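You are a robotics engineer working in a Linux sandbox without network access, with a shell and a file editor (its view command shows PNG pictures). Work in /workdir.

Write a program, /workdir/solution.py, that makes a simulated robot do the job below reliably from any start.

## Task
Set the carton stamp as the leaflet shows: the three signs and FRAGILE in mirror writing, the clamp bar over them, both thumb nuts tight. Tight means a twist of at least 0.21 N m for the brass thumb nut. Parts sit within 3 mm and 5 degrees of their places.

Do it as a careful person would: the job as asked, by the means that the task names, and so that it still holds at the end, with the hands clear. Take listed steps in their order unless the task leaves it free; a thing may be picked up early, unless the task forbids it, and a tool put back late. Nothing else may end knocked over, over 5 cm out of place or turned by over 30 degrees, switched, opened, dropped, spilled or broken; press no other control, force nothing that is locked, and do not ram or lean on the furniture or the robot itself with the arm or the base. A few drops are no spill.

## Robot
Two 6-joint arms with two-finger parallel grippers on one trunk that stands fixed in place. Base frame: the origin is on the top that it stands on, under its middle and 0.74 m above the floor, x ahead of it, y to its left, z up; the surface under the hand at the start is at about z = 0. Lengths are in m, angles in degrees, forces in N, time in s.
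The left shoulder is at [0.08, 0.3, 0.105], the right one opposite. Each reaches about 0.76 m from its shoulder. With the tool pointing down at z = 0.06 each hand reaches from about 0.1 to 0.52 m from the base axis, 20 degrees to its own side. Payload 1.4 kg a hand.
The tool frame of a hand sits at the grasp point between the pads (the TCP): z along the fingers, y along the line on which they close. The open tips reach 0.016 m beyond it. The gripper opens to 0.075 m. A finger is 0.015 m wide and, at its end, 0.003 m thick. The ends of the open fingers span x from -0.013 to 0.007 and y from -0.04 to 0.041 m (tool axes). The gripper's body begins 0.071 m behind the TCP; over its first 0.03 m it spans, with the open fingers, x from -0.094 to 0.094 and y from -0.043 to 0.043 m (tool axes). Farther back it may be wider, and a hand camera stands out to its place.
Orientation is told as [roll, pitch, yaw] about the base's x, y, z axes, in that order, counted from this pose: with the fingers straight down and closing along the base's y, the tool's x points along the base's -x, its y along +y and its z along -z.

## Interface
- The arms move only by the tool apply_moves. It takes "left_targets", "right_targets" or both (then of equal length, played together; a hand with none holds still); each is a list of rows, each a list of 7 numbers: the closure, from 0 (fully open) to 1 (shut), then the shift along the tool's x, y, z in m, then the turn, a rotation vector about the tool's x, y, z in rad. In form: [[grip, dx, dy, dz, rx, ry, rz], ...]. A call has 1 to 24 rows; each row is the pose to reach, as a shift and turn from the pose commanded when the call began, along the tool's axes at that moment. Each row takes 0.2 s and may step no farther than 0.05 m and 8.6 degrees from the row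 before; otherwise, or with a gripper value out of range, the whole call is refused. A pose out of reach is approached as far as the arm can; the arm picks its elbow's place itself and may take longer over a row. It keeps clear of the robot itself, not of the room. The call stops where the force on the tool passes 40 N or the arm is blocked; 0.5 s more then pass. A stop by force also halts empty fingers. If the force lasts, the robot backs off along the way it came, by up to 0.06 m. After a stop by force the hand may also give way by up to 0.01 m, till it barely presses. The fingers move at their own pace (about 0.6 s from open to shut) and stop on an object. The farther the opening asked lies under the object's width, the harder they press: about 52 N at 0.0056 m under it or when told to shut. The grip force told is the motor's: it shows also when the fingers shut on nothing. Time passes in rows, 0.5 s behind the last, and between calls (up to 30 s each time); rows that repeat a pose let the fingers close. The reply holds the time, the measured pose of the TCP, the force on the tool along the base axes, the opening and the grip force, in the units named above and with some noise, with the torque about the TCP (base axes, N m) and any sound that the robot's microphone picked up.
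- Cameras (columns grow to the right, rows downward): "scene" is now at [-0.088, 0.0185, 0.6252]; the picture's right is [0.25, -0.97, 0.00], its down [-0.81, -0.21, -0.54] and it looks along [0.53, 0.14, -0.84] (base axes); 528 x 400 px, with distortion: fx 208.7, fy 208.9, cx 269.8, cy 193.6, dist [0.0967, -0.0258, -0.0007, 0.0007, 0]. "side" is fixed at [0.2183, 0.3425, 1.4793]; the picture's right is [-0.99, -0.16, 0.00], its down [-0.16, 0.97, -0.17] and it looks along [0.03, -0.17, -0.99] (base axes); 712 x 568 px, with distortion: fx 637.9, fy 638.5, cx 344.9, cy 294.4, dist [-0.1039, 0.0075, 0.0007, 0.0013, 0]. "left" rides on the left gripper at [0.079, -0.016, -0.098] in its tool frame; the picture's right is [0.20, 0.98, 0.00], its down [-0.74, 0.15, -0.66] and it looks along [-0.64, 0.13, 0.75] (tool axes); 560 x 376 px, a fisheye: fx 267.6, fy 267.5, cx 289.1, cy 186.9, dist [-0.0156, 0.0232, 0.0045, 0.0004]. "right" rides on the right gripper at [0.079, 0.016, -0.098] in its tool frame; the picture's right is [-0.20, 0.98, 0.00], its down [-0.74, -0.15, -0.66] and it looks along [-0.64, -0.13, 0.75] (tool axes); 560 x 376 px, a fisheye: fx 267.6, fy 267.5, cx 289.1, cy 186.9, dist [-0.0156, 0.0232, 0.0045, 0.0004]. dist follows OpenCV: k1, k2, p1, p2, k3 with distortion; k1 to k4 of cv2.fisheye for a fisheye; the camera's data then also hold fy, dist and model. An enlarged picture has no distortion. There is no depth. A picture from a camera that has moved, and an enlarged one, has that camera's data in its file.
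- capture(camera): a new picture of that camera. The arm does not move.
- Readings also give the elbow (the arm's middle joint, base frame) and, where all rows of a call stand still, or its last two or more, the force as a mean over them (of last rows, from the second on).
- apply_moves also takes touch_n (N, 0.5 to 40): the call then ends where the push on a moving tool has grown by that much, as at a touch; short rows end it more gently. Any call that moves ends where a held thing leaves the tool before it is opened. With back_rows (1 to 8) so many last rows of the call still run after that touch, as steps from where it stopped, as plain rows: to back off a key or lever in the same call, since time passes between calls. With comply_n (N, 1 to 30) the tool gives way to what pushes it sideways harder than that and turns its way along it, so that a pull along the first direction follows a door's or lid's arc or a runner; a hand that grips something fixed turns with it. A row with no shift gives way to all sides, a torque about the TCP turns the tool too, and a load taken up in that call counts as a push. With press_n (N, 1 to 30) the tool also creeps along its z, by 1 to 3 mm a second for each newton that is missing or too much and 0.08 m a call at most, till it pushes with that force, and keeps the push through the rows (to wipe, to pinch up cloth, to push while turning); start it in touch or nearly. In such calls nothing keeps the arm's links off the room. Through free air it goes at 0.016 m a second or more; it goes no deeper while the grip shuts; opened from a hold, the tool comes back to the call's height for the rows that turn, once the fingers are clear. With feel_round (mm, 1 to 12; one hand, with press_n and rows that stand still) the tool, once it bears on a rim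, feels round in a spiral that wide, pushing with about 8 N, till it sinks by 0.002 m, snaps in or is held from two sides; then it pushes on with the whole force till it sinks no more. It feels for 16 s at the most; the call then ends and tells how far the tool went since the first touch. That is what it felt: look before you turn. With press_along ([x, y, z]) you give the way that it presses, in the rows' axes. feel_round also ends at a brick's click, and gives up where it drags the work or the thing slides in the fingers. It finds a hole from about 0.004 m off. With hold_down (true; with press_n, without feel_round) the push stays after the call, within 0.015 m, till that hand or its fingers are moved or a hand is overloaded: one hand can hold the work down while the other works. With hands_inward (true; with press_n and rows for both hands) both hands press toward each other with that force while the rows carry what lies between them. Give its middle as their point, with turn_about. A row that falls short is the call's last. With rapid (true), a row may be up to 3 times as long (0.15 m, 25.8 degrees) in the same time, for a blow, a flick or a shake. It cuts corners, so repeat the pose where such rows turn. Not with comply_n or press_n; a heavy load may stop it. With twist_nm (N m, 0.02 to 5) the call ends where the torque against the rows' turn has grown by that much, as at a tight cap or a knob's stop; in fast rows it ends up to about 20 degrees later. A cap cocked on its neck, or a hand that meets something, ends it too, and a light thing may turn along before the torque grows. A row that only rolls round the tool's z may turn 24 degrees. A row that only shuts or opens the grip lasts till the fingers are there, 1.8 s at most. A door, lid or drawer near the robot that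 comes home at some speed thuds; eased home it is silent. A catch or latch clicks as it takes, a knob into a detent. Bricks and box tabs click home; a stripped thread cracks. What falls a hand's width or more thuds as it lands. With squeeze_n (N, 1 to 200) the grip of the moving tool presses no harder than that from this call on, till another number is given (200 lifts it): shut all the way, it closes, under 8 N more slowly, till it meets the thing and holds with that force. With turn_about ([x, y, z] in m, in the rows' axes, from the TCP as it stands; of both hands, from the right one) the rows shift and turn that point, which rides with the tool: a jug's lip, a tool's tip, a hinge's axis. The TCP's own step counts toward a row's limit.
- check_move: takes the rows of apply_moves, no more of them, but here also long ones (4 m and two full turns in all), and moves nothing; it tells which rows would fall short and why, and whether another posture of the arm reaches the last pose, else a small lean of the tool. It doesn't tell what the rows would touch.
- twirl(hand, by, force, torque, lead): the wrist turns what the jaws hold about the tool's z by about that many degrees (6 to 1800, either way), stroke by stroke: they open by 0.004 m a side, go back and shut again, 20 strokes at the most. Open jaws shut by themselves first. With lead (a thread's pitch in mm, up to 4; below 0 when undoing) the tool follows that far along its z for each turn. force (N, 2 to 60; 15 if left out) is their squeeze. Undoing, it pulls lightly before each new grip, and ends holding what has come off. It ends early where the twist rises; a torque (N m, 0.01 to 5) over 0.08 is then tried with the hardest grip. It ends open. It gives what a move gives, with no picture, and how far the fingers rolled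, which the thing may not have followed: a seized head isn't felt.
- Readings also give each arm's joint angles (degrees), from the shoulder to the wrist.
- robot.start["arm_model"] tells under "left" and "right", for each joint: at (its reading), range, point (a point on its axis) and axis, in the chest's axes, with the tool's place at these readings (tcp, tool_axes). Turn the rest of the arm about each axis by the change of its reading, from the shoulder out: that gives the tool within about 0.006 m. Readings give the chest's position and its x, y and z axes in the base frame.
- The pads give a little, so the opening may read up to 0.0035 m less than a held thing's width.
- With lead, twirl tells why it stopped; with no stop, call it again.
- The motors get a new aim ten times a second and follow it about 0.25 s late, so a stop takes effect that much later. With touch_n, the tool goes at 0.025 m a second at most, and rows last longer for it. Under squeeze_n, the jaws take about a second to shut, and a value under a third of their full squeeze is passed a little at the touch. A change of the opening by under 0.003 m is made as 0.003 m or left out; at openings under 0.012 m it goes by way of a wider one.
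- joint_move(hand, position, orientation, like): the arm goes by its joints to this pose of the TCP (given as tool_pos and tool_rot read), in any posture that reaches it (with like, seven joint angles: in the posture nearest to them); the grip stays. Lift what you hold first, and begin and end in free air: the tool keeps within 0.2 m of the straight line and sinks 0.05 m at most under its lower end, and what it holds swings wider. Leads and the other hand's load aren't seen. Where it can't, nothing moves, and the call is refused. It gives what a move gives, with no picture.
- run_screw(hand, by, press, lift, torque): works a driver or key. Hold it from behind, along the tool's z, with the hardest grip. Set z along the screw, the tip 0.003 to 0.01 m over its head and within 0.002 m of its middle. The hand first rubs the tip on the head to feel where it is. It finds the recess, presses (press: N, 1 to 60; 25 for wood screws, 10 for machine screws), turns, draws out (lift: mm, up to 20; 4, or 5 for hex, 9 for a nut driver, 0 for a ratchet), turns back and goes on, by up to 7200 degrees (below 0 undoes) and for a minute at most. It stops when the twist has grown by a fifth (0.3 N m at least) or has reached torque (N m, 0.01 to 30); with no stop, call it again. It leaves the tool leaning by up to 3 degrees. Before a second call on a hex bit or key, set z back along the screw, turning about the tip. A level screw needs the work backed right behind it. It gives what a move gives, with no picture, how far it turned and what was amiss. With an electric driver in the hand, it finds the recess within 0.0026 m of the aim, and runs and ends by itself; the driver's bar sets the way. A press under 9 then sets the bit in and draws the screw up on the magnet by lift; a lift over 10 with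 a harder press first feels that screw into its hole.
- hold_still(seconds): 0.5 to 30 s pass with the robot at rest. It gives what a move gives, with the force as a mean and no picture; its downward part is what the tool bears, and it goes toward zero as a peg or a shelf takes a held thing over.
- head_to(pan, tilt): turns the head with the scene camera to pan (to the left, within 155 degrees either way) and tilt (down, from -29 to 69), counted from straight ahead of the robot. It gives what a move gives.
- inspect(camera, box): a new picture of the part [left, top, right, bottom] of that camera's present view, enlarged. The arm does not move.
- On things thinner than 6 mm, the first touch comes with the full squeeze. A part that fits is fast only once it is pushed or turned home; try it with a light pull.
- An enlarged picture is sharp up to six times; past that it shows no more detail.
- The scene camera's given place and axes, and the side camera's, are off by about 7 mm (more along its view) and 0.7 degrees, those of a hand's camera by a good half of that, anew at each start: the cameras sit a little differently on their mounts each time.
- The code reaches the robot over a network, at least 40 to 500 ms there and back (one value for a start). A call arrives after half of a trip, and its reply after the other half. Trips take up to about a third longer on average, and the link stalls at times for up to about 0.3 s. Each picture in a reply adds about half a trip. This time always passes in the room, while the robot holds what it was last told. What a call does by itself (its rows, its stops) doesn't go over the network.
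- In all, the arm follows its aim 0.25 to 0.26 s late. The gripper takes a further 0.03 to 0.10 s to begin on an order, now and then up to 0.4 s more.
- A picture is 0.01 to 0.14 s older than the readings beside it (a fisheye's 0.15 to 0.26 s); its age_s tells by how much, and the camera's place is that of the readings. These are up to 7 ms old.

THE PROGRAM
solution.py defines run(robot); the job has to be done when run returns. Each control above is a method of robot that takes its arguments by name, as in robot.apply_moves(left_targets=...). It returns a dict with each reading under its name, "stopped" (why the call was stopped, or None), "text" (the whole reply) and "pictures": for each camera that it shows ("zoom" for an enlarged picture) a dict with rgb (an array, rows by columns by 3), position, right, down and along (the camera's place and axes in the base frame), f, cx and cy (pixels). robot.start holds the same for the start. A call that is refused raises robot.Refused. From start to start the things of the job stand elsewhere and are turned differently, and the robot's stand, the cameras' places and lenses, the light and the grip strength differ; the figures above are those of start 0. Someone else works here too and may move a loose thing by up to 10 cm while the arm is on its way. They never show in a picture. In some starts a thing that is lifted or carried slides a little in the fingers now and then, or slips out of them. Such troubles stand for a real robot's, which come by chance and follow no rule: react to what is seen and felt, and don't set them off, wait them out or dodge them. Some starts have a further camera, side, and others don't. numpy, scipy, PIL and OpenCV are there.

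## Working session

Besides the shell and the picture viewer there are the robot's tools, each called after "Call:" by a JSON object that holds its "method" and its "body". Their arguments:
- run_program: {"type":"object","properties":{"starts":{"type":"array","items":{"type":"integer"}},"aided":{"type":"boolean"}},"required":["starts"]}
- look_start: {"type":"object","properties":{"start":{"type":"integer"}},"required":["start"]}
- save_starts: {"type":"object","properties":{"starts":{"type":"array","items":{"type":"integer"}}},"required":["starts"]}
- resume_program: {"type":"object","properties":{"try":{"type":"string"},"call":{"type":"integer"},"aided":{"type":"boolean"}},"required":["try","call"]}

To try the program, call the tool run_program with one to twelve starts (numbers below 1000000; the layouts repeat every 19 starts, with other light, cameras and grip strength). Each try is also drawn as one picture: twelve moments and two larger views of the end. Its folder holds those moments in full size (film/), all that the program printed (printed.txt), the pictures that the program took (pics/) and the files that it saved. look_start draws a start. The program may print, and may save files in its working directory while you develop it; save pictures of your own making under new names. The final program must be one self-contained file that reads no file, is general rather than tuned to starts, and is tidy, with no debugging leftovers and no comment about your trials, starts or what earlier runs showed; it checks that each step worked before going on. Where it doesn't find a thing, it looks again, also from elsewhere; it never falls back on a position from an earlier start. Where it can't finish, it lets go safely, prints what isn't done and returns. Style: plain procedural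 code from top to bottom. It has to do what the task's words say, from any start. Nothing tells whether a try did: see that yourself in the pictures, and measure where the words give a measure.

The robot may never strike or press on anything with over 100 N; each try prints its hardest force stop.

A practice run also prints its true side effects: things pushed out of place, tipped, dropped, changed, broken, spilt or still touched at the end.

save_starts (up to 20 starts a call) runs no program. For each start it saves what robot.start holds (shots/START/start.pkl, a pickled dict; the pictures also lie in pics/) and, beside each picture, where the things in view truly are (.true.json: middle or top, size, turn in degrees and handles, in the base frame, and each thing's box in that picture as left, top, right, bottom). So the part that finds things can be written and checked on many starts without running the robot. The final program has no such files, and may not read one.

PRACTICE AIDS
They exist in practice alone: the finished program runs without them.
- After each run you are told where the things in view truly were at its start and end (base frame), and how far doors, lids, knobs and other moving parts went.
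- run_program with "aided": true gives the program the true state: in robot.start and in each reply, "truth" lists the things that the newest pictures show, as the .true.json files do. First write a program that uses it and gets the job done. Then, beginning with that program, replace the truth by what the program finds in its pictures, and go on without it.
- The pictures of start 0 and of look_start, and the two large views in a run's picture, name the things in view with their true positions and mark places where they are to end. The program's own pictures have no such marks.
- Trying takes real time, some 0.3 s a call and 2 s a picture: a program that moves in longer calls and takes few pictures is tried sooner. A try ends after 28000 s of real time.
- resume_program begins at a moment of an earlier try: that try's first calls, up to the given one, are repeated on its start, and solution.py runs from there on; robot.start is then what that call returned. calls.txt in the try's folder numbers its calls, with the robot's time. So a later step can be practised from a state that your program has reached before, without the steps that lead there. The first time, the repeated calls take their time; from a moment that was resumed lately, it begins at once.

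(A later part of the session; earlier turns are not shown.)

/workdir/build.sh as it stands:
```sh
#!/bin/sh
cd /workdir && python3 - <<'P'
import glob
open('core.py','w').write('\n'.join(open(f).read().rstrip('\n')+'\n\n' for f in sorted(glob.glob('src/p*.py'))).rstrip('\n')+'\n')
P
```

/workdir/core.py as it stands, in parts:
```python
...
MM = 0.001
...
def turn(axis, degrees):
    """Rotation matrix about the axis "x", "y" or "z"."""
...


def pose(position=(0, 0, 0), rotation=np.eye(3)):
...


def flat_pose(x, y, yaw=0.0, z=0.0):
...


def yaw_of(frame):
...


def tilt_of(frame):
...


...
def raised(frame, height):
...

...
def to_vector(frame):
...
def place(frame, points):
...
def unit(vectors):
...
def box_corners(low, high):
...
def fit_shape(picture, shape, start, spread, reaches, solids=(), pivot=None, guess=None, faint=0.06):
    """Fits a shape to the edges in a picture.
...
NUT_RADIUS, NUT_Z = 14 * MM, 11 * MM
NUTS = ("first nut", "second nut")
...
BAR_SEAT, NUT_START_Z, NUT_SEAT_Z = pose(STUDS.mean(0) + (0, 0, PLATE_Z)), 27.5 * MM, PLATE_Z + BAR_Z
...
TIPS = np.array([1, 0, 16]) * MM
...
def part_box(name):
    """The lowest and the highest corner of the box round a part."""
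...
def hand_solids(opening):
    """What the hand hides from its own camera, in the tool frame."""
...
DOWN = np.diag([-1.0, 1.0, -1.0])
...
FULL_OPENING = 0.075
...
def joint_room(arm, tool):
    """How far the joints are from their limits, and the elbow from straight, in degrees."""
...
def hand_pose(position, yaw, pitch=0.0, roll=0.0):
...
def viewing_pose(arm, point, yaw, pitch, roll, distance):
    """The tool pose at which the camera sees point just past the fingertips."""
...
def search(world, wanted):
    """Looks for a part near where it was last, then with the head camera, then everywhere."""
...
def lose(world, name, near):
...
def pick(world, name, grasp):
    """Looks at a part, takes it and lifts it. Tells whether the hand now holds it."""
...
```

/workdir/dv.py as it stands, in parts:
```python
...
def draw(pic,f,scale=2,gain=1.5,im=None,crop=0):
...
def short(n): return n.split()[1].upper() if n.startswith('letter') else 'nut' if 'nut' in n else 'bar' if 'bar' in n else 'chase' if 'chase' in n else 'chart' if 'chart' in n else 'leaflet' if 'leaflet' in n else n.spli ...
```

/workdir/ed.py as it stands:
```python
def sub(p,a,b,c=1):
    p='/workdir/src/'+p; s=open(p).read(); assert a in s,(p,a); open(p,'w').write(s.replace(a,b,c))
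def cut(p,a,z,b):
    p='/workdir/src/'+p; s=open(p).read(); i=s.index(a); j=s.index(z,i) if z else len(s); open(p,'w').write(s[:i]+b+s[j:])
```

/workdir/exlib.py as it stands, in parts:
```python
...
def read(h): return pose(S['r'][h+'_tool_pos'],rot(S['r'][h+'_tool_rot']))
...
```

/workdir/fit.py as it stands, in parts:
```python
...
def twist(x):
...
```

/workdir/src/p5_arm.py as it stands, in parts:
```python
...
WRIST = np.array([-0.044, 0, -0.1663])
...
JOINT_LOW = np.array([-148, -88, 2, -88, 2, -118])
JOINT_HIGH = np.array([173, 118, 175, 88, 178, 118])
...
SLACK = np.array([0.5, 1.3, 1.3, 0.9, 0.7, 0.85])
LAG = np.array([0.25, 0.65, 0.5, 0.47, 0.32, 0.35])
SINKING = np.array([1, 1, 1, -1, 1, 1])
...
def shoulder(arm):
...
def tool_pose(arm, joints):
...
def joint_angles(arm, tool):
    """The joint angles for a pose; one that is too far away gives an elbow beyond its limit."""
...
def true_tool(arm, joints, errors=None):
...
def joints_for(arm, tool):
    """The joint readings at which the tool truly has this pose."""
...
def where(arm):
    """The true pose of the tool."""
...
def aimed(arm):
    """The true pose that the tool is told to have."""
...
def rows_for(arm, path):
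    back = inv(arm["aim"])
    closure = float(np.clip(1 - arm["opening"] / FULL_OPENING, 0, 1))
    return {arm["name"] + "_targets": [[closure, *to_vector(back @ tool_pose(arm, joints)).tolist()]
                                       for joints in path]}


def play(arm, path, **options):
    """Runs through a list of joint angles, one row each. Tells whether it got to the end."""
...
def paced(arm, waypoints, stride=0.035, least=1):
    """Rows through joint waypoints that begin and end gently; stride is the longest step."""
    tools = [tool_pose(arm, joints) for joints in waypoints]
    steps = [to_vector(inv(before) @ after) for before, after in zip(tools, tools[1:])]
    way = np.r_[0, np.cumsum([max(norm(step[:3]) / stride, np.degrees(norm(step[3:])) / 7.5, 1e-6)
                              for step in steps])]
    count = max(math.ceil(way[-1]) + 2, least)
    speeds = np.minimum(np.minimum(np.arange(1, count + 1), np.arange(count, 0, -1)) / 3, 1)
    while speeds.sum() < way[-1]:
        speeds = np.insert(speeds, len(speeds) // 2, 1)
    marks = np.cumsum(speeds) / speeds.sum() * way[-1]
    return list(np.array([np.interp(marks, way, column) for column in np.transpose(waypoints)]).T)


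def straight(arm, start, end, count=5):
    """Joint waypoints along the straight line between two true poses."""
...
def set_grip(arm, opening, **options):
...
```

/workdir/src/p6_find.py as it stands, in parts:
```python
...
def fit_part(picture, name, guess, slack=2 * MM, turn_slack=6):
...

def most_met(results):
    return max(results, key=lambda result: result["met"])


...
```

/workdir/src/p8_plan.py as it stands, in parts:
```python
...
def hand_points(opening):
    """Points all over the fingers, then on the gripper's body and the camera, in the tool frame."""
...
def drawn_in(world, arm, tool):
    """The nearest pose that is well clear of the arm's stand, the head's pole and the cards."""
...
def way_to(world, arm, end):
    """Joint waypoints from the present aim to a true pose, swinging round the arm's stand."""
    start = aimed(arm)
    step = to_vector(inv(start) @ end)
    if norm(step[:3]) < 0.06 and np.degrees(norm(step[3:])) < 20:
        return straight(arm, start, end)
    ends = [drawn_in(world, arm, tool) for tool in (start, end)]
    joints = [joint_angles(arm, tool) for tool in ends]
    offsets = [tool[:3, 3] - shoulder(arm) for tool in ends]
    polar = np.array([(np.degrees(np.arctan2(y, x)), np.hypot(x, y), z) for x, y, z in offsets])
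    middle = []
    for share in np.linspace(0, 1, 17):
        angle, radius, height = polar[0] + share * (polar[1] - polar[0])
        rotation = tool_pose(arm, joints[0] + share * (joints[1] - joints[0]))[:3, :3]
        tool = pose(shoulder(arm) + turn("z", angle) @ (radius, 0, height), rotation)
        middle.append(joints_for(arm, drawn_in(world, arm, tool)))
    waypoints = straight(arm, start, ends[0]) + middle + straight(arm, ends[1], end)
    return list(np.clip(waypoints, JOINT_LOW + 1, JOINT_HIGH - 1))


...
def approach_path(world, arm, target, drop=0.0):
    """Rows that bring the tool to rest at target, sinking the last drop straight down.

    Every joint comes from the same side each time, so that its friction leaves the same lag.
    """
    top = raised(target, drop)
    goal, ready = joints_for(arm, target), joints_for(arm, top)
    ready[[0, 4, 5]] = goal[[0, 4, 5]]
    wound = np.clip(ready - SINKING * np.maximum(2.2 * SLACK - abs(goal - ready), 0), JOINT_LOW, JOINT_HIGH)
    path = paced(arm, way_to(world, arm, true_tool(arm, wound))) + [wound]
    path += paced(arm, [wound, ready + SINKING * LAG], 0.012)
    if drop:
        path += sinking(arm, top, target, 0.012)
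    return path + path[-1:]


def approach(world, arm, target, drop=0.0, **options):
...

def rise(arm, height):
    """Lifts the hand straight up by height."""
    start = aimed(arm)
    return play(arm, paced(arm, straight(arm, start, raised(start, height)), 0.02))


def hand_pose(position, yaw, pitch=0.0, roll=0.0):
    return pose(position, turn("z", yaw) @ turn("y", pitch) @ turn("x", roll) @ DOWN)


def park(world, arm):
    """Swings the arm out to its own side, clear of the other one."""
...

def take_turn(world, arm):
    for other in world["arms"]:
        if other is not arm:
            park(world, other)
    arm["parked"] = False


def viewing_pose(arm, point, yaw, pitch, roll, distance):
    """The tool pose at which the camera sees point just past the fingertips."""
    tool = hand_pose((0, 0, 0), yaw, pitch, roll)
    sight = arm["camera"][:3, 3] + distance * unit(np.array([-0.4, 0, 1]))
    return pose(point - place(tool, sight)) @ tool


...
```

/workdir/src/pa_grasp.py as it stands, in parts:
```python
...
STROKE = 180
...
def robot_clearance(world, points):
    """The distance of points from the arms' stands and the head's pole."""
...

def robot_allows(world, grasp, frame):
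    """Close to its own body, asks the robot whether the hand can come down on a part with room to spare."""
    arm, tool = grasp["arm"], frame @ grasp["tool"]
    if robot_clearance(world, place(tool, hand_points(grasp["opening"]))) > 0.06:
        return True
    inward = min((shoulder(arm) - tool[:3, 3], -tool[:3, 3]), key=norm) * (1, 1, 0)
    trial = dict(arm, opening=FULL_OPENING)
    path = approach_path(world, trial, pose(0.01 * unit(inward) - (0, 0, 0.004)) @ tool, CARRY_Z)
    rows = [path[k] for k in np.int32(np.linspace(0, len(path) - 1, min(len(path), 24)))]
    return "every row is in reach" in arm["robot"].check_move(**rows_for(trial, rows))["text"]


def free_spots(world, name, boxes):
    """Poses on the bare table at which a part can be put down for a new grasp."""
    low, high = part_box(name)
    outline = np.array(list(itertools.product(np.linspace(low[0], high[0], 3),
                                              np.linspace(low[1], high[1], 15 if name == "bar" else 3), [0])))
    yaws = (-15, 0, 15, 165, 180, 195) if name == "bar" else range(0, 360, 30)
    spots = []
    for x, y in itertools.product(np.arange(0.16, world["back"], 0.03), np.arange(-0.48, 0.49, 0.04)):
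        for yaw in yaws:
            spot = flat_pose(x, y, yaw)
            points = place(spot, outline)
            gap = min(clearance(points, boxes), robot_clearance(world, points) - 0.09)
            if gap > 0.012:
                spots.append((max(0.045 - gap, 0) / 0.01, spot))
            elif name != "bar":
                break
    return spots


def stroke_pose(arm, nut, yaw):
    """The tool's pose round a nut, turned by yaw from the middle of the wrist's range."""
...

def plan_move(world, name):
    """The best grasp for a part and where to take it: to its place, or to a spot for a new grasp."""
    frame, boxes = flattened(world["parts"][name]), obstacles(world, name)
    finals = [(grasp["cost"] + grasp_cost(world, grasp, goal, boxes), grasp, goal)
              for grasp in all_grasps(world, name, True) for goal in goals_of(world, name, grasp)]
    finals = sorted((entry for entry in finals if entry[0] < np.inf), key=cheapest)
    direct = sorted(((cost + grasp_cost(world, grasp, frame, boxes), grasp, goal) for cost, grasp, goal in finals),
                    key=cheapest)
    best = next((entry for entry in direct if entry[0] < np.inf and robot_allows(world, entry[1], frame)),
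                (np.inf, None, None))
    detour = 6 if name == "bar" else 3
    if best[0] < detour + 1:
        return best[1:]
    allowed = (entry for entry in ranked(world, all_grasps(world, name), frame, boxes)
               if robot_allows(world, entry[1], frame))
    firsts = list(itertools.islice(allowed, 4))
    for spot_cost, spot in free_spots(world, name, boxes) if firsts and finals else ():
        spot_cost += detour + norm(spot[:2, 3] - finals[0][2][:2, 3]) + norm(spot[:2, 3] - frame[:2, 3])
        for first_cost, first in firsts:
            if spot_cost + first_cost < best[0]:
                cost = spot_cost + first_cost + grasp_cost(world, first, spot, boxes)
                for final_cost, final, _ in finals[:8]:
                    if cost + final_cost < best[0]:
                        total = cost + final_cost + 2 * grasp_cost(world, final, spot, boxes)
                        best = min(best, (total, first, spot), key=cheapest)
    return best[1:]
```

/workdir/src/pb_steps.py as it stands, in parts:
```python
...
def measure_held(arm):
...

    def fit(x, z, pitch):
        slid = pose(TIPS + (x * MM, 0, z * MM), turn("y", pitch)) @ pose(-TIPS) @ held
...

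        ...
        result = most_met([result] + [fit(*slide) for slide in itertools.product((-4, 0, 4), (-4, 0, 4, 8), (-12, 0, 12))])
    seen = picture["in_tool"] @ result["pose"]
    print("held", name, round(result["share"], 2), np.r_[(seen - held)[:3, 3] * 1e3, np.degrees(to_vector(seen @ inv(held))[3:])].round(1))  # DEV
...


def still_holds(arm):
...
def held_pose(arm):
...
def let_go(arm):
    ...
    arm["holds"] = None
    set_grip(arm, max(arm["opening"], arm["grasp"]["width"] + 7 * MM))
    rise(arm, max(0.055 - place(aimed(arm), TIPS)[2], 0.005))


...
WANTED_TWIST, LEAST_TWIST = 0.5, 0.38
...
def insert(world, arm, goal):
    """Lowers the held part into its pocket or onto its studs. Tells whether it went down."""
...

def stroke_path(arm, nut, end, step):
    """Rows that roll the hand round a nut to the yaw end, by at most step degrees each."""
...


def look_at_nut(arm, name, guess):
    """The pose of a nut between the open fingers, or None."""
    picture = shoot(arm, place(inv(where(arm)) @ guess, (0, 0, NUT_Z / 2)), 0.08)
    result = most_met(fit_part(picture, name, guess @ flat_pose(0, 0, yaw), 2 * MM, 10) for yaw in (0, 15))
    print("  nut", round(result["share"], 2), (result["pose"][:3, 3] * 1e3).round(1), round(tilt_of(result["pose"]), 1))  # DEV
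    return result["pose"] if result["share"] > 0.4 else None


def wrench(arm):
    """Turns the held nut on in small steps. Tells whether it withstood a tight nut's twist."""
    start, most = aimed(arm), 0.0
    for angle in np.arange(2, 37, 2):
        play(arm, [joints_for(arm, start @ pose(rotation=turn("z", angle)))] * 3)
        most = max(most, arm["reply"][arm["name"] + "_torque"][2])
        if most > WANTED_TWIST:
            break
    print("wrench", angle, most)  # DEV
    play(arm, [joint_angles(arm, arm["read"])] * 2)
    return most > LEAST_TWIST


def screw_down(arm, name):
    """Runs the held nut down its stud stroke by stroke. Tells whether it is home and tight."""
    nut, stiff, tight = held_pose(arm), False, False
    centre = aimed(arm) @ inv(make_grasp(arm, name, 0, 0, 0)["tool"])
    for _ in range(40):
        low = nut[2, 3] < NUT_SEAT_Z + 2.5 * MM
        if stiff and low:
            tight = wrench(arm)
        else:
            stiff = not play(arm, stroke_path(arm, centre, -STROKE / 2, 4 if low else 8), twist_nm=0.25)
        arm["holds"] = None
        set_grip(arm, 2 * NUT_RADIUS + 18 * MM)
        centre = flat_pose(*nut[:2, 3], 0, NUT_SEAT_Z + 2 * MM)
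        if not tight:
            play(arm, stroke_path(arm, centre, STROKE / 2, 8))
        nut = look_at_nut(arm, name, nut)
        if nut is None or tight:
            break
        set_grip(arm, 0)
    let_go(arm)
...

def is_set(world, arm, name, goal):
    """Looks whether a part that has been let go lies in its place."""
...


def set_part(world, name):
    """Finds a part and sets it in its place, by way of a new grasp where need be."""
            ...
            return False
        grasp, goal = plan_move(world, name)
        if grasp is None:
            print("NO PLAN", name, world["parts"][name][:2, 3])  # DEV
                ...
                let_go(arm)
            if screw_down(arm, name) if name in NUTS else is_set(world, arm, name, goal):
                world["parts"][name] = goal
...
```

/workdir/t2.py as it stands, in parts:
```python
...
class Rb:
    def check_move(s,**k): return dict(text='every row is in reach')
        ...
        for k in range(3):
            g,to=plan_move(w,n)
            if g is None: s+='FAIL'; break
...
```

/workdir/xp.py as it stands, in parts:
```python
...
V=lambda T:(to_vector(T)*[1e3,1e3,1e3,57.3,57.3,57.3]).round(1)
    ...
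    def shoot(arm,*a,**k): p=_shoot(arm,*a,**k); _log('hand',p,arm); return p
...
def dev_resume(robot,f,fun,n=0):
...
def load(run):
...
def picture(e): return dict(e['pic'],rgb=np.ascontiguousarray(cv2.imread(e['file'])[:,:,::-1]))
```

```bash
cd /workdir && cat t3.py; cat > t10.py <<'E'
import sys
from xp import *
def fits(e,starts):
    p=picture(e); arm=e['arm']; name=arm['holds']; to=inv(p['in_tool'])
    covers=[place(to,c) for c in hand_solids(arm['width'])]
    return p,[fit_shape(p,functools.partial(part_edges,name),to@h,[3*MM,MM,3*MM,2,5,2],r,covers,pivot=to@pose(TIPS)) for h,r in starts]
if __name__=='__main__':
    L=[e for e in load('024_start6') if e['by']=='measure_held']
    ims=[]
    for i,e in enumerate(L):
        if abs(e['clock']-487)<1 or abs(e['clock']-703)<1:
            a,b=L[i]['arm']['held'],L[i+1]['arm']['held']
            p,F=fits(e,[(a,[3,2,2]),(a,[20,12,7,4,2.5,2]),(b,[3,2,2])])
            print([(round(f['share'],2),round(f['met']),V(p['in_tool']@f['pose']@inv(a))) for f in F], p['rgb'].shape,p['f'])
            ims+=[draw(p,F[0],1.5,1.8,crop=430),draw(p,F[2],1.5,1.8,crop=430)]
    cv2.imwrite('v/a.png',np.vstack([np.hstack(ims[:2]),np.hstack(ims[2:])]))
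E
python3 t10.py
```

```text
from xp import *
def held_fit(e):
    p=picture(e); arm=e['arm']; name,held=arm['holds'],arm['held']
    tc=inv(p['in_tool']); covers=[place(tc,c) for c in hand_solids(arm['width'])]
    return p,fit_shape(p,functools.partial(part_edges,name),tc@held,[3*MM,MM,3*MM,2,5,2],[20,12,7,4,2.5,2],covers,pivot=tc@pose(TIPS))
if __name__=='__main__':
    ims=[]
    for run,names in(('022_start1',['glass','R','I']),('022_start4',['umbrella','G','E'])):
        L=load(run)
        for n in names:
            e=[e for e in L if e['by']=='measure_held' and e['arm']['holds']==n][-1]
            p,f=held_fit(e); print(n,round(f['share'],2),p['rgb'].shape,p['f'])
            ims.append(draw(p,f,1.3,110/p['rgb'].mean(),crop=600))
    mont(ims,'v/a.png',3)
[(np.float64(0.66), 94, array([ 0.1, -0. , -0. ,  0. , -0.2, -0. ])), (np.float64(0.52), 82, array([ 1.4,  0. , -2.3,  0. ,  3.3,  0.1])), (np.float64(0.52), 83, array([ 1.4,  0. , -2.3,  0. ,  3.3,  0.1]))] (560, 560, 3) 983.9
[(np.float64(0.63), 110, array([-0.3, -0.4,  0.5,  0.5,  0.5,  0.4])), (np.float64(0.58), 108, array([ 2.3, -0.5, -3.3, -0.2,  4. ,  0.2])), (np.float64(0.58), 108, array([ 2.4, -0.5, -3.3, -0.2,  4.1,  0.2]))] (560, 560, 3) 970.9
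```

View /workdir/v/a.png

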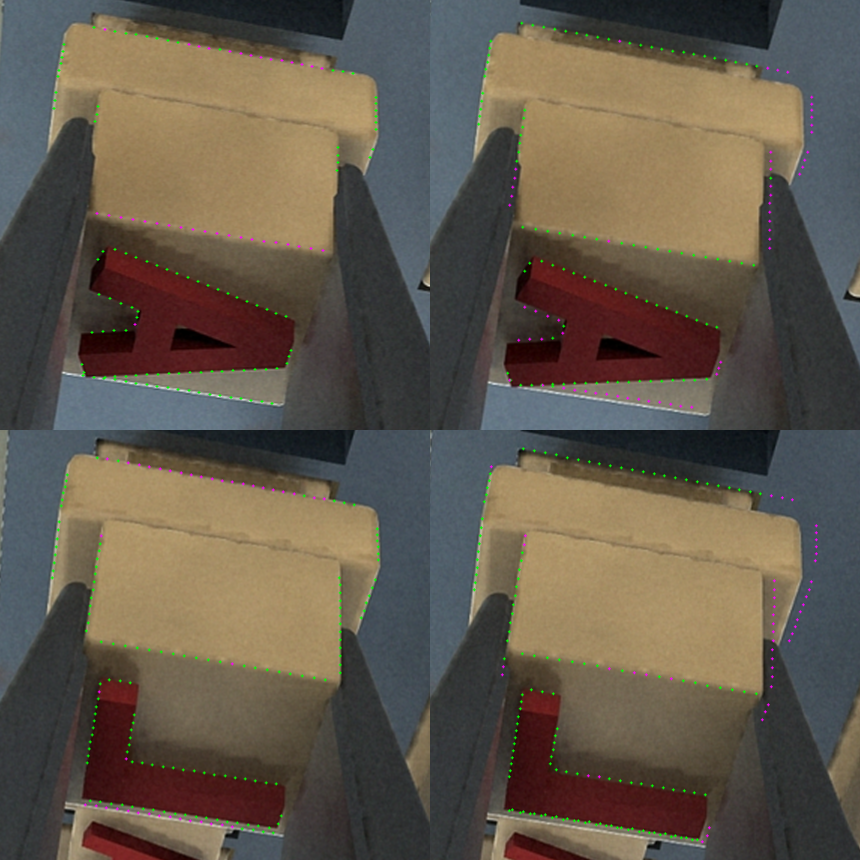

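```bash
cd /workdir && cat > /tmp/e1.py <<'E'
import sys; sys.path.insert(0,'/workdir')
from ed import *
sub('p6_find.py','''def most_met(results):
    return max(results, key=lambda result: result["met"])''','''def merit(result):
    return result["met"] * result["share"]


def best_fit(results):
    return max(results, key=merit)''')
import glob
for f in glob.glob('/workdir/src/p*.py'):
    s=open(f).read(); open(f,'w').write(s.replace('most_met(','best_fit('))
sub('p5_arm.py','''    return {arm["name"] + "_targets": [[closure, *to_vector(back @ tool_pose(arm, joints)).tolist()]
                                       for joints in path]}''','''    steps = np.array([to_vector(back @ tool_pose(arm, joints)) for joints in path])
    for before, after in zip(steps[:, 3:], steps[1:, 3:]):
        if norm(after - before) > np.pi:
            after -= 2 * np.pi * unit(after)
    return {arm["name"] + "_targets": [[closure, *step] for step in steps.tolist()]}''')
cut('p8_plan.py','def rise(arm, height):','def hand_pose','''def rise(arm, height):
    """Lifts the hand straight up by height, also if something stops it on the way."""
    end = aimed(arm)[2, 3] + height
    for _ in range(3):
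        start = aimed(arm)
        if play(arm, paced(arm, straight(arm, start, raised(start, end - start[2, 3])), 0.02)):
            break


''')
cut('pa_grasp.py','def robot_allows','def free_spots','''def robot_allows(world, grasp, frame, margin):
    """Close to its own body, asks the robot whether the hand can come down on a part, margin aside too."""
    arm, tool = grasp["arm"], frame @ grasp["tool"]
    links = np.linspace(shoulder(arm), place(tool, WRIST), 12)[6:]
    if robot_clearance(world, np.vstack([place(tool, hand_points(grasp["opening"])), links])) > 0.06:
        return True
    make_way(world, arm)
    trial = dict(arm, opening=grasp["opening"])
    way = way_to(world, arm, raised(tool, CARRY_Z))
    rows = [way[k] for k in np.int32(np.linspace(0, len(way) - 1, 14))]
    rows += [joints_for(arm, pose(turn("z", angle)[:, 0] * margin + (0, 0, height)) @ tool)
             for height in (CARRY_Z, 0) for angle in range(0, 360, 72)]
    return "every row is in reach" in arm["robot"].check_move(**rows_for(trial, rows))["text"]


''')
sub('pa_grasp.py','def plan_move(world, name):','def plan_move(world, name, margin):')
sub('pa_grasp.py','robot_allows(world, entry[1], frame))','robot_allows(world, entry[1], frame, margin))',2)
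cut('p8_plan.py','def take_turn','def viewing_pose','''def make_way(world, arm):
    for other in world["arms"]:
        if other is not arm:
            park(world, other)


def take_turn(world, arm):
    make_way(world, arm)
    arm["parked"] = False


''')
cut('pb_steps.py','    def fit(x, z, pitch):','    seen = picture["in_tool"] @ result["pose"]','''    def fit(x, z, pitch, reaches=reaches):
        slid = pose(TIPS + (x * MM, 0, z * MM), turn("y", pitch)) @ pose(-TIPS) @ held
        return fit_shape(picture, functools.partial(part_edges, name), to_camera @ slid,
                         [3 * MM, MM, 3 * MM, 2, 5, 2], reaches, covers, pivot=to_camera @ pose(TIPS))

    unmoved = fit(0, 0, 0, reaches[-3:])
    results = [fit(*slide) for slide in ((0, 0, 0), (1.5, -1.5, -1.5), (-1.5, 1.5, 1.5))]
    if best_fit(results + [unmoved])["share"] < 0.5:
        results += [fit(*slide) for slide in itertools.product((-4, 0, 4), (-4, 0, 4, 8), (-12, 0, 12))]
    result = best_fit(results) if merit(best_fit(results)) > 1.08 * merit(unmoved) else unmoved
''')
sub('pb_steps.py','''set_grip(arm, max(arm["opening"], arm["grasp"]["width"] + 7 * MM))''','''set_grip(arm, max(arm["opening"], arm["grasp"]["opening"]))''')
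cut('pb_steps.py','def stroke_path','def is_set','''def look_at_nut(arm, name, guess):
    """The pose of a nut on its stud below the hand, or None."""
    picture = shoot(arm, place(inv(where(arm)) @ guess, (0, 0, NUT_Z / 2)), 0.08)
    result = best_fit(fit_part(picture, name, guess @ flat_pose(0, 0, yaw), 2 * MM, 10) for yaw in (0, 15))
    print("  nut", round(result["share"], 2), (result["pose"][:3, 3] * 1e3).round(1), round(tilt_of(result["pose"]), 1))  # DEV
    return result["pose"] if result["share"] > 0.4 else None


def grip_nut(world, arm, name, nut):
    """Comes down round a nut on its stud, the wrist wound back, and takes hold. Gives its pose, or None."""
    correction = np.zeros(3)
    for _ in range(5):
        target = stroke_pose(arm, flat_pose(*nut[:2, 3], 0, max(nut[2, 3] - MM, NUT_SEAT_Z + 2 * MM)), STROKE / 2)
        approach(world, arm, pose(correction) @ target, 0.02)
        seen = look_at_nut(arm, name, nut)
        if seen is not None:
            tips = place(where(arm), TIPS)
            miss = tips - place(target, TIPS) - (seen - nut)[:3, 3] * (1, 1, 0)
            print("  grip", (miss * 1e3).round(1))  # DEV
            if norm(miss[:2]) < 2.5 * MM and abs(miss[2]) < 2.5 * MM:
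                set_grip(arm, 0)
                if still_holds(arm) and norm(place(where(arm), TIPS) - tips) < 5 * MM:
                    return seen
                print("SQUEEZED", arm["width"])  # DEV
            nut, correction = seen, correction - np.clip(0.6 * miss, -2 * MM, 2 * MM)
        release_nut(arm)
    return None


def release_nut(arm):
    arm["holds"] = None
    set_grip(arm, 2 * NUT_RADIUS + 16 * MM)
    rise(arm, 0.018)


def stroke(arm, step):
    """Turns the held nut on by a stroke, step degrees a row. Tells whether it ran freely."""
    start = aimed(arm)
    waypoints = [joints_for(arm, start @ pose(rotation=turn("z", angle))) for angle in np.linspace(0, STROKE, 19)]
    return play(arm, paced(arm, waypoints, least=round(STROKE / step)), twist_nm=0.25)


def wrench(arm):
    """Turns the held nut on in small steps. Tells whether it withstood a tight nut's twist."""
    start, most = aimed(arm), 0.0
    for angle in np.arange(2, 37, 2):
        play(arm, [joints_for(arm, start @ pose(rotation=turn("z", angle)))] * 3)
        most = max(most, arm["reply"][arm["name"] + "_torque"][2])
        if most > WANTED_TWIST:
            break
    print("wrench", angle, most)  # DEV
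    play(arm, [joint_angles(arm, arm["read"])] * 2)
    return most > LEAST_TWIST


def screw_down(world, arm, name, nut):
    """Runs a nut down its stud stroke by stroke. Tells whether it is home and tight."""
    stiff = False
    if arm["holds"]:
        stroke(arm, 8)
    for _ in range(40):
        release_nut(arm)
        nut = grip_nut(world, arm, name, nut)
        if nut is None:
            return False
        low = nut[2, 3] < NUT_SEAT_Z + 2.5 * MM
        if stiff and low and wrench(arm):
            release_nut(arm)
            return look_at_nut(arm, name, nut) is not None
        stiff = not (stiff and low) and not stroke(arm, 4 if low else 8)
    release_nut(arm)
    return False


''')
sub('pb_steps.py','screw_down(arm, name) if name','screw_down(world, arm, name, held_pose(arm)) if name')
sub('pb_steps.py','''        grasp, goal = plan_move(world, name)
''','''        grasp, goal = plan_move(world, name, 0.01)
        if grasp is None:
            grasp, goal = plan_move(world, name, 0)
''')
E
python3 /tmp/e1.py && ./build.sh && sed -i 's/plan_move(w,n)/plan_move(w,n,.01)/' t2.py && cat > solution.py <<'E'
import sys; sys.path.insert(0,'/workdir')
from xp import *
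def go(w):
    for n in NUTS:
        print(n,core.set_part(w,n)); w['done'].append(n)
def run(robot): dev_resume(robot,'/workdir/runs/024_start7/state_bar.pkl',go,475)
E
python3 -c "import core"
```

```text
(no output)
```

Call:
{"method": "resume_program", "body": {"try": "024_start7", "call": 475, "aided": true}}

```text
start 7: the program ran to its end; ended at 1362 s after 263 calls; force stops 0; side effects: none; picture: runs/026_start7/film.png
truly, at the start (base frame, m): letter f type block middle [0.056, 0.14, 0.014], turned -2.0 degrees; letter r type block middle [0.131, 0.231, 0.014], turned 81.0 degrees; letter a type block middle [0.245, 0.045, 0.014], turned -23.0 degrees; letter g type block middle [0.438, 0.093, 0.014], turned 19.0 degrees; letter i type block middle [0.497, 0.129, 0.014], turned 61.0 degrees; letter l type block middle [0.321, 0.177, 0.014], turned -172.0 degrees; letter e type block middle [0.384, 0.051, 0.014], turned 138.0 degrees; arrows type block middle [0.182, -0.228, 0.014], turned 17.0 degrees; umbrella type block middle [0.235, -0.379, 0.014], turned -145.0 degrees; glass type block middle [0.455, -0.361, 0.014], turned -136.0 degrees; clamp bar middle [0.473, -0.138, 0.009], turned 78.0 degrees; brass thumb nut middle [0.441, -0.515, 0.006], turned 99.0 degrees; brass thumb nut middle [0.366, -0.378, 0.006], turned -179.0 degrees; letter k type block middle [0.407, 0.21, 0.014], turned -90.0 degrees; iron type chase middle [0.327, -0.15, 0.015], turned -90.0 degrees; letter p type block middle [0.275, 0.144, 0.014], turned 0.0 degrees
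truly, at the end (base frame, m): letter f type block middle [0.294, -0.226, 0.019], turned -90.0 degrees; letter r type block middle [0.294, -0.201, 0.019], turned -90.0 degrees; letter a type block middle [0.294, -0.175, 0.019], turned -90.0 degrees; letter g type block middle [0.294, -0.15, 0.019], turned -90.0 degrees; letter i type block middle [0.294, -0.124, 0.019], turned -90.0 degrees; letter l type block middle [0.294, -0.099, 0.019], turned -90.0 degrees; letter e type block middle [0.294, -0.073, 0.019], turned -90.0 degrees; arrows type block middle [0.353, -0.208, 0.019], turned -90.0 degrees; umbrella type block middle [0.352, -0.15, 0.019], turned -90.0 degrees; glass type block middle [0.353, -0.092, 0.019], turned -90.0 degrees; clamp bar middle [0.32, -0.151, 0.022], turned 90.0 degrees; brass thumb nut middle [0.32, -0.022, 0.025], turned 142.0 degrees; brass thumb nut middle [0.32, -0.278, 0.025], turned -112.0 degrees; iron type chase middle [0.327, -0.15, 0.015], turned -90.0 degrees; type setting chart middle [0.62, -0.347, 0.107], turned -90.0 degrees; letter p type block middle [0.275, 0.144, 0.014], turned 0.0 degrees
first nut True
second nut True
```

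```bash
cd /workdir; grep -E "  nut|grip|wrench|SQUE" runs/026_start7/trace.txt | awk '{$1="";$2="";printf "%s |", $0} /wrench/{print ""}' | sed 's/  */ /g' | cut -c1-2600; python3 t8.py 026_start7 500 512
```

```text
 nut 0.74 [314.3 -27.8 27.2] 0.5 | grip [-1.3 -0.9 0.6] | nut 0.73 [314.3 -27.8 26.8] 0.6 | grip [-0.6 0.5 0. ] | nut 0.73 [314.2 -27.8 26. ] 0.6 | grip [-0.6 0.5 1. ] | nut 0.73 [314.4 -27.8 25.4] 0.7 | grip [-0.8 0.7 -0.3] | nut 0.73 [314.1 -27.6 24.6] 0.7 | grip [-0.4 -0.4 0.3] | nut 0.73 [314.2 -27.6 24.2] 0.7 | grip [-0.7 0.2 -0.4] | nut 0.75 [314.3 -27.4 23.7] 0.7 | grip [-0.6 -0.4 0.7] | nut 0.77 [314.3 -27.8 23. ] 0.8 | grip [-1. -0.4 -0.9] | nut 0.75 [314.2 -27.6 22.2] 0.8 | grip [-0.6 -0.4 0.1] | nut 0.73 [314.1 -27.8 21.7] 0.8 | grip [-0.3 0.1 -0.3] | nut 0.67 [314.3 -27.8 21. ] 0.7 | grip [ 0.1 -0.4 0.6] | nut 0.69 [313.9 -27.5 20.5] 0.7 | grip [-0.3 -1.3 0.2] | nut 0.73 [314.4 -27.9 20.7] 0.7 | grip [-0.5 0.6 0.1] | wrench 18 0.54 |
 nut 0.68 [315. -29.2 21.1] 0.8 | nut 0.76 [ 308.1 -284.7 27.9] 0.2 | grip [-0.5 -0.5 -1. ] | nut 0.76 [ 308.1 -284.8 27. ] 0.1 | grip [-1.1 0.2 -0.9] | nut 0.75 [ 308. -284.8 26.6] 0.2 | grip [-0.5 0.7 -0.7] | nut 0.75 [ 308. -284.8 26. ] 0.1 | grip [-0.2 0.5 -0.6] | nut 0.74 [ 307.8 -284.6 25.2] 0.1 | grip [ 0.2 0.2 -1.3] | nut 0.74 [ 307.9 -284.9 24.7] 0.1 | grip [-0.2 0.7 -1.3] | nut 0.74 [ 307.9 -285. 24. ] 0.2 | grip [ 0.5 0.3 -1.1] | nut 0.74 [ 307.7 -284.6 23.4] 0.3 | grip [-0. -0.2 -0.5] | nut 0.72 [ 307.8 -284.9 22.7] 0.3 | grip [-0.7 1. -0.5] | nut 0.68 [ 307.9 -284.8 21.9] 0.3 | grip [-0.2 1. -0.9] | nut 0.65 [ 307.9 -284.5 21.3] 0.2 | grip [-1. -0.3 0.3] | nut 0.64 [ 307.9 -284.4 20.7] 0.2 | grip [-0.5 0.4 0.3] | nut 0.67 [ 307.8 -284.9 20.8] 0.1 | grip [-0.7 0.9 -0.8] | wrench 18 0.56 |
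 nut 0.66 [ 307.7 -285.7 21.1] 0.1 |
500 stroke 24 846.1 cmd [42.4 26.2 90.9 59.9 90.7 74.7] got [42.5 26.2 89.8 60.5 91.  74.1] dp [2.  1.5 4.3] F [5.9, 5.2, 4.1] 0.1 0.0262 
501 stroke 2 847.1 cmd [42.2 25.  92.7 59.4 90.7 82.1] got [42.4 25.  91.7 59.9 91.1 81.7] dp [1.8 1.9 4.2] F [4.0, 3.2, 3.6] 0.06 0.0262 
502 set_grip 2 848.3 cmd [42.2 25.  92.7 59.4 90.7 82.1] got [42.3 25.  92.6 59.6 91.  81.6] dp [-0.3 -0.6  0.6] F [1.9, 1.6, 0.0] -0.02 0.0441 
503 rise 3 849.5 cmd [42.2 24.2 89.8 63.2 90.7 82. ] got [42.3 24.8 90.7 62.7 91.  81.6] dp [-2.6 -3.  -8.4] F [-1.1, 0.1, -2.2] 0.06 0.0441 
504 approach 24 854.9 cmd [ 54.1  24.5  85.   65.1  88.8 -72.6] got [ 53.8  25.3  84.7  65.3  89.2 -72.1] dp [ 2.1 -2.1 -3.6] F [3.1, 4.7, 1.6] -0.01 0.0441 
505 approach 13 858.0 cmd [ 55.7  25.4  92.2  59.4  90.5 -84.6] got [ 55.5  24.7  91.8  59.8  90.1 -84.7] dp [0.8 1.2 6.1] F [-0.3, -0.2, 1.0] 0.03 0.0441 
507 set_grip 2 859.4 cmd [ 55.7  25.4  92.2  59.4  90.5 -84.6] got [ 55.5  24.7  92.2  59.4  90.3 -84.7] dp [0.6 0.7 4.8] F [0.5, -0.3, 2.8] 0.0 0.0262 
508 stroke 24 864.8 cmd [42.5 26.5 90.8 59.8 90.7 74.7] got [42.4 26.6 89.6 60.6 90.7 73.9] dp [1.8 0.4 4.2] F [1.8, 0.4, 2.1] 0.13 0.0262 
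509 stroke 2 865.8 cmd [42.3 25.3 92.6 59.3 90.7 82.1] got [42.3 25.4 91.4 60.  90.9 81.1] dp [1.7 0.7 4.4] F [4.1, 3.0, 3.5] 0.07 0.0262 
510 set_grip 2 866.9 cmd [42.3 25.3 92.6 59.3 90.7 82.1] got [42.3 25.4 91.9 59.9 90.9 81.5] dp [ 0.2 -0.2  1.7] F [1.4, 0.7, 1.3] 0.03 0.0441 
511 rise 3 868.1 cmd [42.3 24.4 89.6 63.  90.7 82. ] got [42.3 25.3 90.2 62.9 90.9 81.6] dp [-2.3 -2.9 -8.4] F [-0.4, 0.6, -2.2] 0.02 0.0441 
512 approach 24 873.5 cmd [ 54.1  24.5  85.1  65.   88.8 -72.6] got [ 53.7  25.3  84.6  65.5  89.1 -72.2] dp [ 1.8 -2.4 -2.7] F [2.3, 2.7, 0.7] -0.08 0.0441 
```

```bash
cd /workdir && cat >> xp.py <<'E'
def drop(w,n,xy,pitch=0,height=.05,roll=0):
    for _ in range(3):
        if n not in w['parts'] and not core.search(w,n): return
        g,goal=core.plan_move(w,n,.01); arm=g['arm']
        if core.pick(w,n,g): break
    else: return
    if xy is None: xy=core.held_pose(arm)[:2,3]
    elif len(xy)==3: xy=place(w['chase'],xy)[:2]
    sw=np.degrees(np.arctan2(*(xy-shoulder(arm)[:2])[::-1]))
    yaws=[yaw_of(goal@g['tool']@pose(rotation=DOWN))]*(goal[2,3]>0 and not pitch)+[sw+80,sw-80,sw]
    for yaw in yaws:
        t=hand_pose((0,0,0),yaw,pitch,roll); pts=place(t@arm['held'],box_corners(*part_box(n)))
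        t[:3,3]=np.r_[xy-pts[:,:2].mean(0),height-pts[:,2].min()]
        if joint_room(arm,t)>5: break
    core.approach(w,arm,t,max(.06-height,0)); arm['holds']=None; core.set_grip(arm,g['width']+.012); core.rise(arm,.06)
    core.lose(w,n,t); arm['opening']=FULL_OPENING
    return arm,xy
def views(w,arm,n,xy,k=2):
    sw=np.degrees(np.arctan2(*(xy-shoulder(arm)[:2])[::-1])); pt=np.r_[xy,.015]; c=0
    for yaw in (sw,sw+75,sw-75,sw+40):
        ts=[t for t in (viewing_pose(arm,pt,yaw,p,0,.2) for p in (-10,-25)) if joint_room(arm,t)>5]
        if not ts or c>=k: continue
        c+=1; core.approach(w,arm,ts[0]); name=n; core.shoot(arm)
        T=[t for t in STATE['truth'] if short(t['name'])==(n if n not in NUTS else 'nut')]
        if T: pt=np.array(min(T,key=lambda t:norm(np.array(t['centre'])-pt))['centre']); core.print('truth',n,pt)
        core.shoot(arm,place(inv(where(arm)),pt),.11)
E
cat > solution.py <<'E'
import sys; sys.path.insert(0,'/workdir')
from xp import *
def go(w):
    for n,xy,p,h in [('G',None,40,.05),('I',(-.02,.03,0),0,.05),('L',(.02,.07,0),0,.05),('E',None,-40,.06),(NUTS[0],None,45,.05),(NUTS[1],(0.,-.10,0),0,.05),('K',(-.065,-.02,0),20,.05),('P',None,30,.05),('bar',(.012,.01,0),0,.055)]:
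        r=drop(w,n,xy,p,h)
        if r: views(w,r[0],n,r[1]); core.DEV_MARK(w,n)
def run(robot): dev_resume(robot,'/workdir/runs/024_start8/state_A.pkl',go,N)
E
grep -h "MARK \(A\|ready\|arrows\)" runs/024_start8/trace.txt runs/024_start3/trace.txt runs/024_start10/trace.txt; sed -i "s/,N)/,$(grep 'MARK A' runs/024_start8/trace.txt | awk '{print $NF}'))/" solution.py; tail -1 solution.py
```

```text
[57 97] MARK ready 57
[146 226] MARK arrows 146
[213 352] MARK A 213
[58 101] MARK ready 58
[120 211] MARK arrows 120
[198 360] MARK A 198
[57 100] MARK ready 57
[119 218] MARK arrows 119
[223 415] MARK A 223
def run(robot): dev_resume(robot,'/workdir/runs/024_start8/state_A.pkl',go,213)
```

Call:
{"method": "resume_program", "body": {"try": "024_start8", "call": 213, "aided": true}}

```text
start 8: the program crashed; ended at 528 s after 101 calls; force stops 0; side effects: stamp nut0 is still touched; picture: runs/027_start8/film.png
truly, at the start (base frame, m): letter f type block middle [0.441, 0.399, 0.014], turned -31.0 degrees; letter r type block middle [0.342, 0.19, 0.014], turned -54.0 degrees; letter a type block middle [0.497, 0.226, 0.014], turned -74.0 degrees; letter g type block middle [0.251, 0.318, 0.014], turned 33.0 degrees; letter i type block middle [0.423, 0.225, 0.014], turned -14.0 degrees; letter l type block middle [0.366, 0.242, 0.014], turned -4.0 degrees; letter e type block middle [0.23, 0.108, 0.014], turned 26.0 degrees; arrows type block middle [0.217, -0.22, 0.014], turned 68.0 degrees; umbrella type block middle [0.147, -0.369, 0.014], turned -84.0 degrees; glass type block middle [0.363, -0.319, 0.014], turned -96.0 degrees; clamp bar middle [0.475, 0.033, 0.009], turned 79.0 degrees; brass thumb nut middle [0.475, -0.145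, 0.006], turned -150.0 degrees; brass thumb nut middle [0.323, -0.479, 0.006], turned 45.0 degrees; letter k type block middle [0.407, 0.31, 0.014], turned -90.0 degrees; letter p type block middle [0.275, 0.244, 0.014], turned 0.0 degrees; type setting chart middle [0.646, -0.263, 0.107], turned -88.0 degrees
truly, at the end (base frame, m): letter f type block middle [0.294, -0.126, 0.019], turned -90.0 degrees; letter r type block middle [0.294, -0.101, 0.019], turned -90.0 degrees; letter a type block middle [0.294, -0.075, 0.019], turned -90.0 degrees; letter g type block middle [0.361, 0.355, 0.011], turned 77.0 degrees; letter i type block middle [0.307, -0.022, 0.028], turned -90.0 degrees; letter l type block middle [0.35, 0.088, 0.025], turned 165.0 degrees; letter e type block middle [0.196, 0.135, 0.011], turned -162.0 degrees; arrows type block middle [0.353, -0.108, 0.019], turned -90.0 degrees; umbrella type block middle [0.353, -0.05, 0.019], turned -90.0 degrees; glass type block middle [0.353, 0.008, 0.019], turned -90.0 degrees; clamp bar middle [0.475, 0.033, 0.009], turned 79.0 degrees; brass thumb nut middle [0.471, -0.146, 0.044], turned -150.0 degrees; brass thumb nut middle [0.44, -0.563, 0.006], turned -8.0 degrees; iron type chase middle [0.327, -0.05, 0.015], turned -90.0 degrees; type setting chart middle [0.646, -0.263, 0.107], turned -88.0 degrees; letter p type block middle [0.275, 0.244, 0.014], turned 0.0 degrees
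far as the arm can: row 2 (row 2: joint 4 at its end (1 is at the shoulder); short by 0.009 m and 0.0 degrees)'] [[-0.4, 0.5, -1.5]]
[244] SHORT ['left hand out of reach, approached as far as the arm can: row 4 (row 4: joint 4 at its end (1 is at the shoulder); short by 0.006 m and 0.0 degrees)'] [[-1.3, 4.3, -2.1]]
[245] SHORT ['left hand out of reach, approached as far as the arm can: row 2 (row 2: joint 4 at its end (1 is at the shoulder); short by 0.005 m and 0.0 degrees)'] [[-0.1, 1.6, -0.1]]
[246] SHORT ['left hand out of reach, approached as far as the arm can: row 2 (row 2: joint 4 at its end (1 is at the shoulder); short by 0.005 m and 0.0 degrees)'] [[2.3, -2.9, 2.7]]
[263] SHORT ['left hand out of reach, approached as far as the arm can: row 5 (row 5: joint 4 at its end (1 is at the shoulder); short by 0.006 m and 0.0 degrees)'] [[-3.1, 4.7, -1.4]]
[296] SHORT ['right hand out of reach, approached as far as the arm can: row 15 (row 15: joint 4 at its end (1 is at the shoulder); short by 0.011 m and 3.0 degrees)'] [[6.5, -3.8, 9.1]]
[298] SHORT ['right hand out of reach, approached as far as the arm can: row 2 (row 2: joint 4 at its end (1 is at the shoulder); short by 0.013 m and 0.0 degrees)'] [[4.4, -2.6, 6.0]]
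[299] SHORT ['right hand out of reach, approached as far as the arm can: row 2 (row 2: joint 4 at its end (1 is at the shoulder); short by 0.012 m and 0.0 degrees)'] [[5.8, -2.2, 4.3]]
[300] SHORT ['right hand out of reach, approached as far as the arm can: row 2 (row 2: joint 4 at its end (1 is at the shoulder); short by 0.013 m and 0.0 degrees)'] [[3.2, -1.9, 1.3]]
Traceback (most recent call last):
  File "solution.py", line 7, in run
    def run(robot): dev_resume(robot,'/workdir/runs/024_start8/state_A.pkl',go,213)
                    ~~~~~~~~~~^^^^^^^^^^^^^^^^^^^^^^^^^^^^^^^^^^^^^^^^^^^^^^^^^^^^^
  File "/workdir/xp.py", line 62, in dev_resume
    try: fun(w)
         ~~~^^^
  File "solution.py", line 5, in go
    r=drop(w,n,xy,p,h)
  File "/workdir/xp.py", line 80, in drop
    yaws=[yaw_of(goal@g['tool']@pose(rotation=DOWN))]*(goal[2,3]>0 and not pitch)+[sw+80,sw-80,sw]
         ~~~~~~~~~~~~~~~~~~~~~~~~~~~~~~~~~~~~~~~~~~~~^^~~~~~~~~~~~~~~~~~~~~~~~~~~
TypeError: can't multiply sequence by non-int of type 'numpy.bool'
```

```bash
cd /workdir && cat > /tmp/e1.py <<'E'
import sys; sys.path.insert(0,'/workdir')
from ed import *
sub('p5_arm.py','''    tools = [tool_pose(arm, joints) for joints in waypoints]
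''','''    waypoints = np.clip(waypoints, JOINT_LOW + 0.5, JOINT_HIGH - 0.5)
    tools = [tool_pose(arm, joints) for joints in waypoints]
''')
sub('p8_plan.py','''    waypoints = straight(arm, start, ends[0]) + middle + straight(arm, ends[1], end)
    return list(np.clip(waypoints, JOINT_LOW + 1, JOINT_HIGH - 1))''','''    return straight(arm, start, ends[0]) + middle + straight(arm, ends[1], end)''')
sub('p8_plan.py','''    wound = np.clip(ready - SINKING * np.maximum(2.2 * SLACK - abs(goal - ready), 0), JOINT_LOW, JOINT_HIGH)
    path = paced(arm, way_to(world, arm, true_tool(arm, wound))) + [wound]
    path += paced(arm, [wound, ready + SINKING * LAG], 0.012)''','''    wound = ready - SINKING * np.maximum(2.2 * SLACK - abs(goal - ready), 0)
    path = paced(arm, way_to(world, arm, true_tool(arm, wound)))
    path += path[-1:] + paced(arm, [wound, ready + SINKING * LAG], 0.012)''')
sub('p8_plan.py','''        if play(arm, paced(arm, straight(arm, start, raised(start, end - start[2, 3])), 0.02)):
            break''','''        play(arm, paced(arm, straight(arm, start, raised(start, end - start[2, 3])), 0.02))
        if not arm["reply"]["stopped"]:
            break''')
sub('pa_grasp.py','''    rows = [way[k] for k in np.int32(np.linspace(0, len(way) - 1, 14))]''','''    rows = [np.clip(way[k], JOINT_LOW + 1, JOINT_HIGH - 1) for k in np.int32(np.linspace(0, len(way) - 1, 14))]''')
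s=open('/workdir/xp.py').read()
s=s.replace("*(goal[2,3]>0 and not pitch)+[sw+80,sw-80,sw]","*int(goal[2,3]>0 and not pitch)+[sw+80,sw-80,sw+45,sw-45,sw]").replace("if joint_room(arm,t)>5: break","if joint_room(arm,raised(t,.03))>3: break")
s=s.replace("if xy is None: xy=core.held_pose(arm)[:2,3]","if xy is None: xy=core.drawn_in(dict(back=.4),arm,raised(core.held_pose(arm),.03)@inv(arm['held']))[:2,3]")
open('/workdir/xp.py','w').write(s)
E
python3 /tmp/e1.py && ./build.sh && cat > solution.py <<'E'
import sys; sys.path.insert(0,'/workdir')
from xp import *
def go(w):
    for n,xy,p,h in [('glass',None,43,.06),('umbrella',(.02,-.045,0),0,.05),('F',(-.029,-.07,0),0,.018),('R',(.02,.03,0),25,.05),('A',(-.066,.02,0),0,.05),('G',None,-42,.09),('I',None,42,.12),('L',(-.01,.125,0),0,.05),(NUTS[0],(-.14,-.1,0),43,.06),(NUTS[1],(-.003,-.124,0),0,.035),('bar',(-.12,-.02,0),20,.055)]:
        r=drop(w,n,xy,p,h)
        if r: views(w,r[0],n,r[1]); core.DEV_MARK(w,n)
def run(robot): dev_resume(robot,'/workdir/runs/024_start10/state_ready.pkl',go,57)
E
```

```text
(no output)
```

Call:
{"method": "resume_program", "body": {"try": "024_start10", "call": 57, "aided": true}}

```text
start 10: the program crashed; ended at 229 s after 68 calls; force stops 0; side effects: stamp r is still touched; picture: runs/028_start10/film.png
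truly, at the start (base frame, m): letter f type block middle [0.221, 0.38, 0.014], turned 156.0 degrees; letter r type block middle [0.427, 0.342, 0.014], turned 44.0 degrees; letter a type block middle [0.509, 0.24, 0.014], turned 65.0 degrees; letter g type block middle [0.211, -0.017, 0.014], turned -111.0 degrees; letter i type block middle [0.512, 0.024, 0.014], turned -87.0 degrees; letter l type block middle [0.211, 0.073, 0.014], turned 41.0 degrees; letter e type block middle [0.306, 0.46, 0.014], turned 109.0 degrees; arrows type block middle [0.474, -0.249, 0.014], turned 102.0 degrees; umbrella type block middle [0.381, -0.164, 0.014], turned -6.0 degrees; glass type block middle [0.268, -0.286, 0.014], turned -87.0 degrees; clamp bar middle [0.438, 0.078, 0.009], turned -96.0 degrees; brass thumb nut middle [0.479, -0.34, 0.006], turned 44.0 degrees; brass thumb nut middle [0.35, -0.397, 0.006], turned 46.0 degrees; letter k type block middle [0.407, 0.41, 0.014], turned -90.0 degrees; letter p type block middle [0.275, 0.344, 0.014], turned 0.0 degrees; carton stamp leaflet middle [0.65, 0.266, 0.133], turned -88.0 degrees
truly, at the end (base frame, m): letter f type block middle [0.291, -0.033, 0.025], turned -85.0 degrees; letter r type block middle [0.424, 0.341, 0.051], turned 44.0 degrees; letter a type block middle [0.509, 0.24, 0.014], turned 65.0 degrees; letter g type block middle [0.211, -0.017, 0.014], turned -111.0 degrees; letter i type block middle [0.512, 0.024, 0.014], turned -87.0 degrees; letter l type block middle [0.211, 0.073, 0.014], turned 41.0 degrees; letter e type block middle [0.306, 0.46, 0.014], turned 109.0 degrees; arrows type block middle [0.474, -0.249, 0.014], turned 102.0 degrees; umbrella type block middle [0.347,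 0.007, 0.028], turned 28.0 degrees; glass type block middle [0.268, -0.261, 0.014], turned 171.0 degrees; clamp bar middle [0.438, 0.078, 0.009], turned -96.0 degrees; brass thumb nut middle [0.479, -0.34, 0.006], turned 44.0 degrees; brass thumb nut middle [0.35, -0.397, 0.006], turned 46.0 degrees; letter k type block middle [0.407, 0.41, 0.014], turned -90.0 degrees; letter p type block middle [0.275, 0.344, 0.014], turned 0.0 degrees; carton stamp leaflet middle [0.65, 0.266, 0.133], turned -88.0 degrees
Traceback (most recent call last):
  File "solution.py", line 7, in run
    def run(robot): dev_resume(robot,'/workdir/runs/024_start10/state_ready.pkl',go,57)
                    ~~~~~~~~~~^^^^^^^^^^^^^^^^^^^^^^^^^^^^^^^^^^^^^^^^^^^^^^^^^^^^^^^^^
  File "/workdir/xp.py", line 62, in dev_resume
    try: fun(w)
         ~~~^^^
  File "solution.py", line 5, in go
    r=drop(w,n,xy,p,h)
  File "/workdir/xp.py", line 85, in drop
    core.approach(w,arm,t,max(.06-height,0)); arm['holds']=None; core.set_grip(arm,g['width']+.012); core.rise(arm,.06)
    ~~~~~~~~~~~~~^^^^^^^^^^^^^^^^^^^^^^^^^^^
  File "/workdir/core.py", line 1030, in approach
    return play(arm, approach_path(world, arm, target, drop), **options)
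  File "/workdir/core.py", line 625, in play
    reply = arm["robot"].apply_moves(**rows_for(arm, rows), **options)
  File "/workdir/xp.py", line 46, in g
    r=f(**k); STATE['clock']=r.get('clock',STATE.get('clock',0))
Refused: row 19 steps farther than a row can; nothing moved
```

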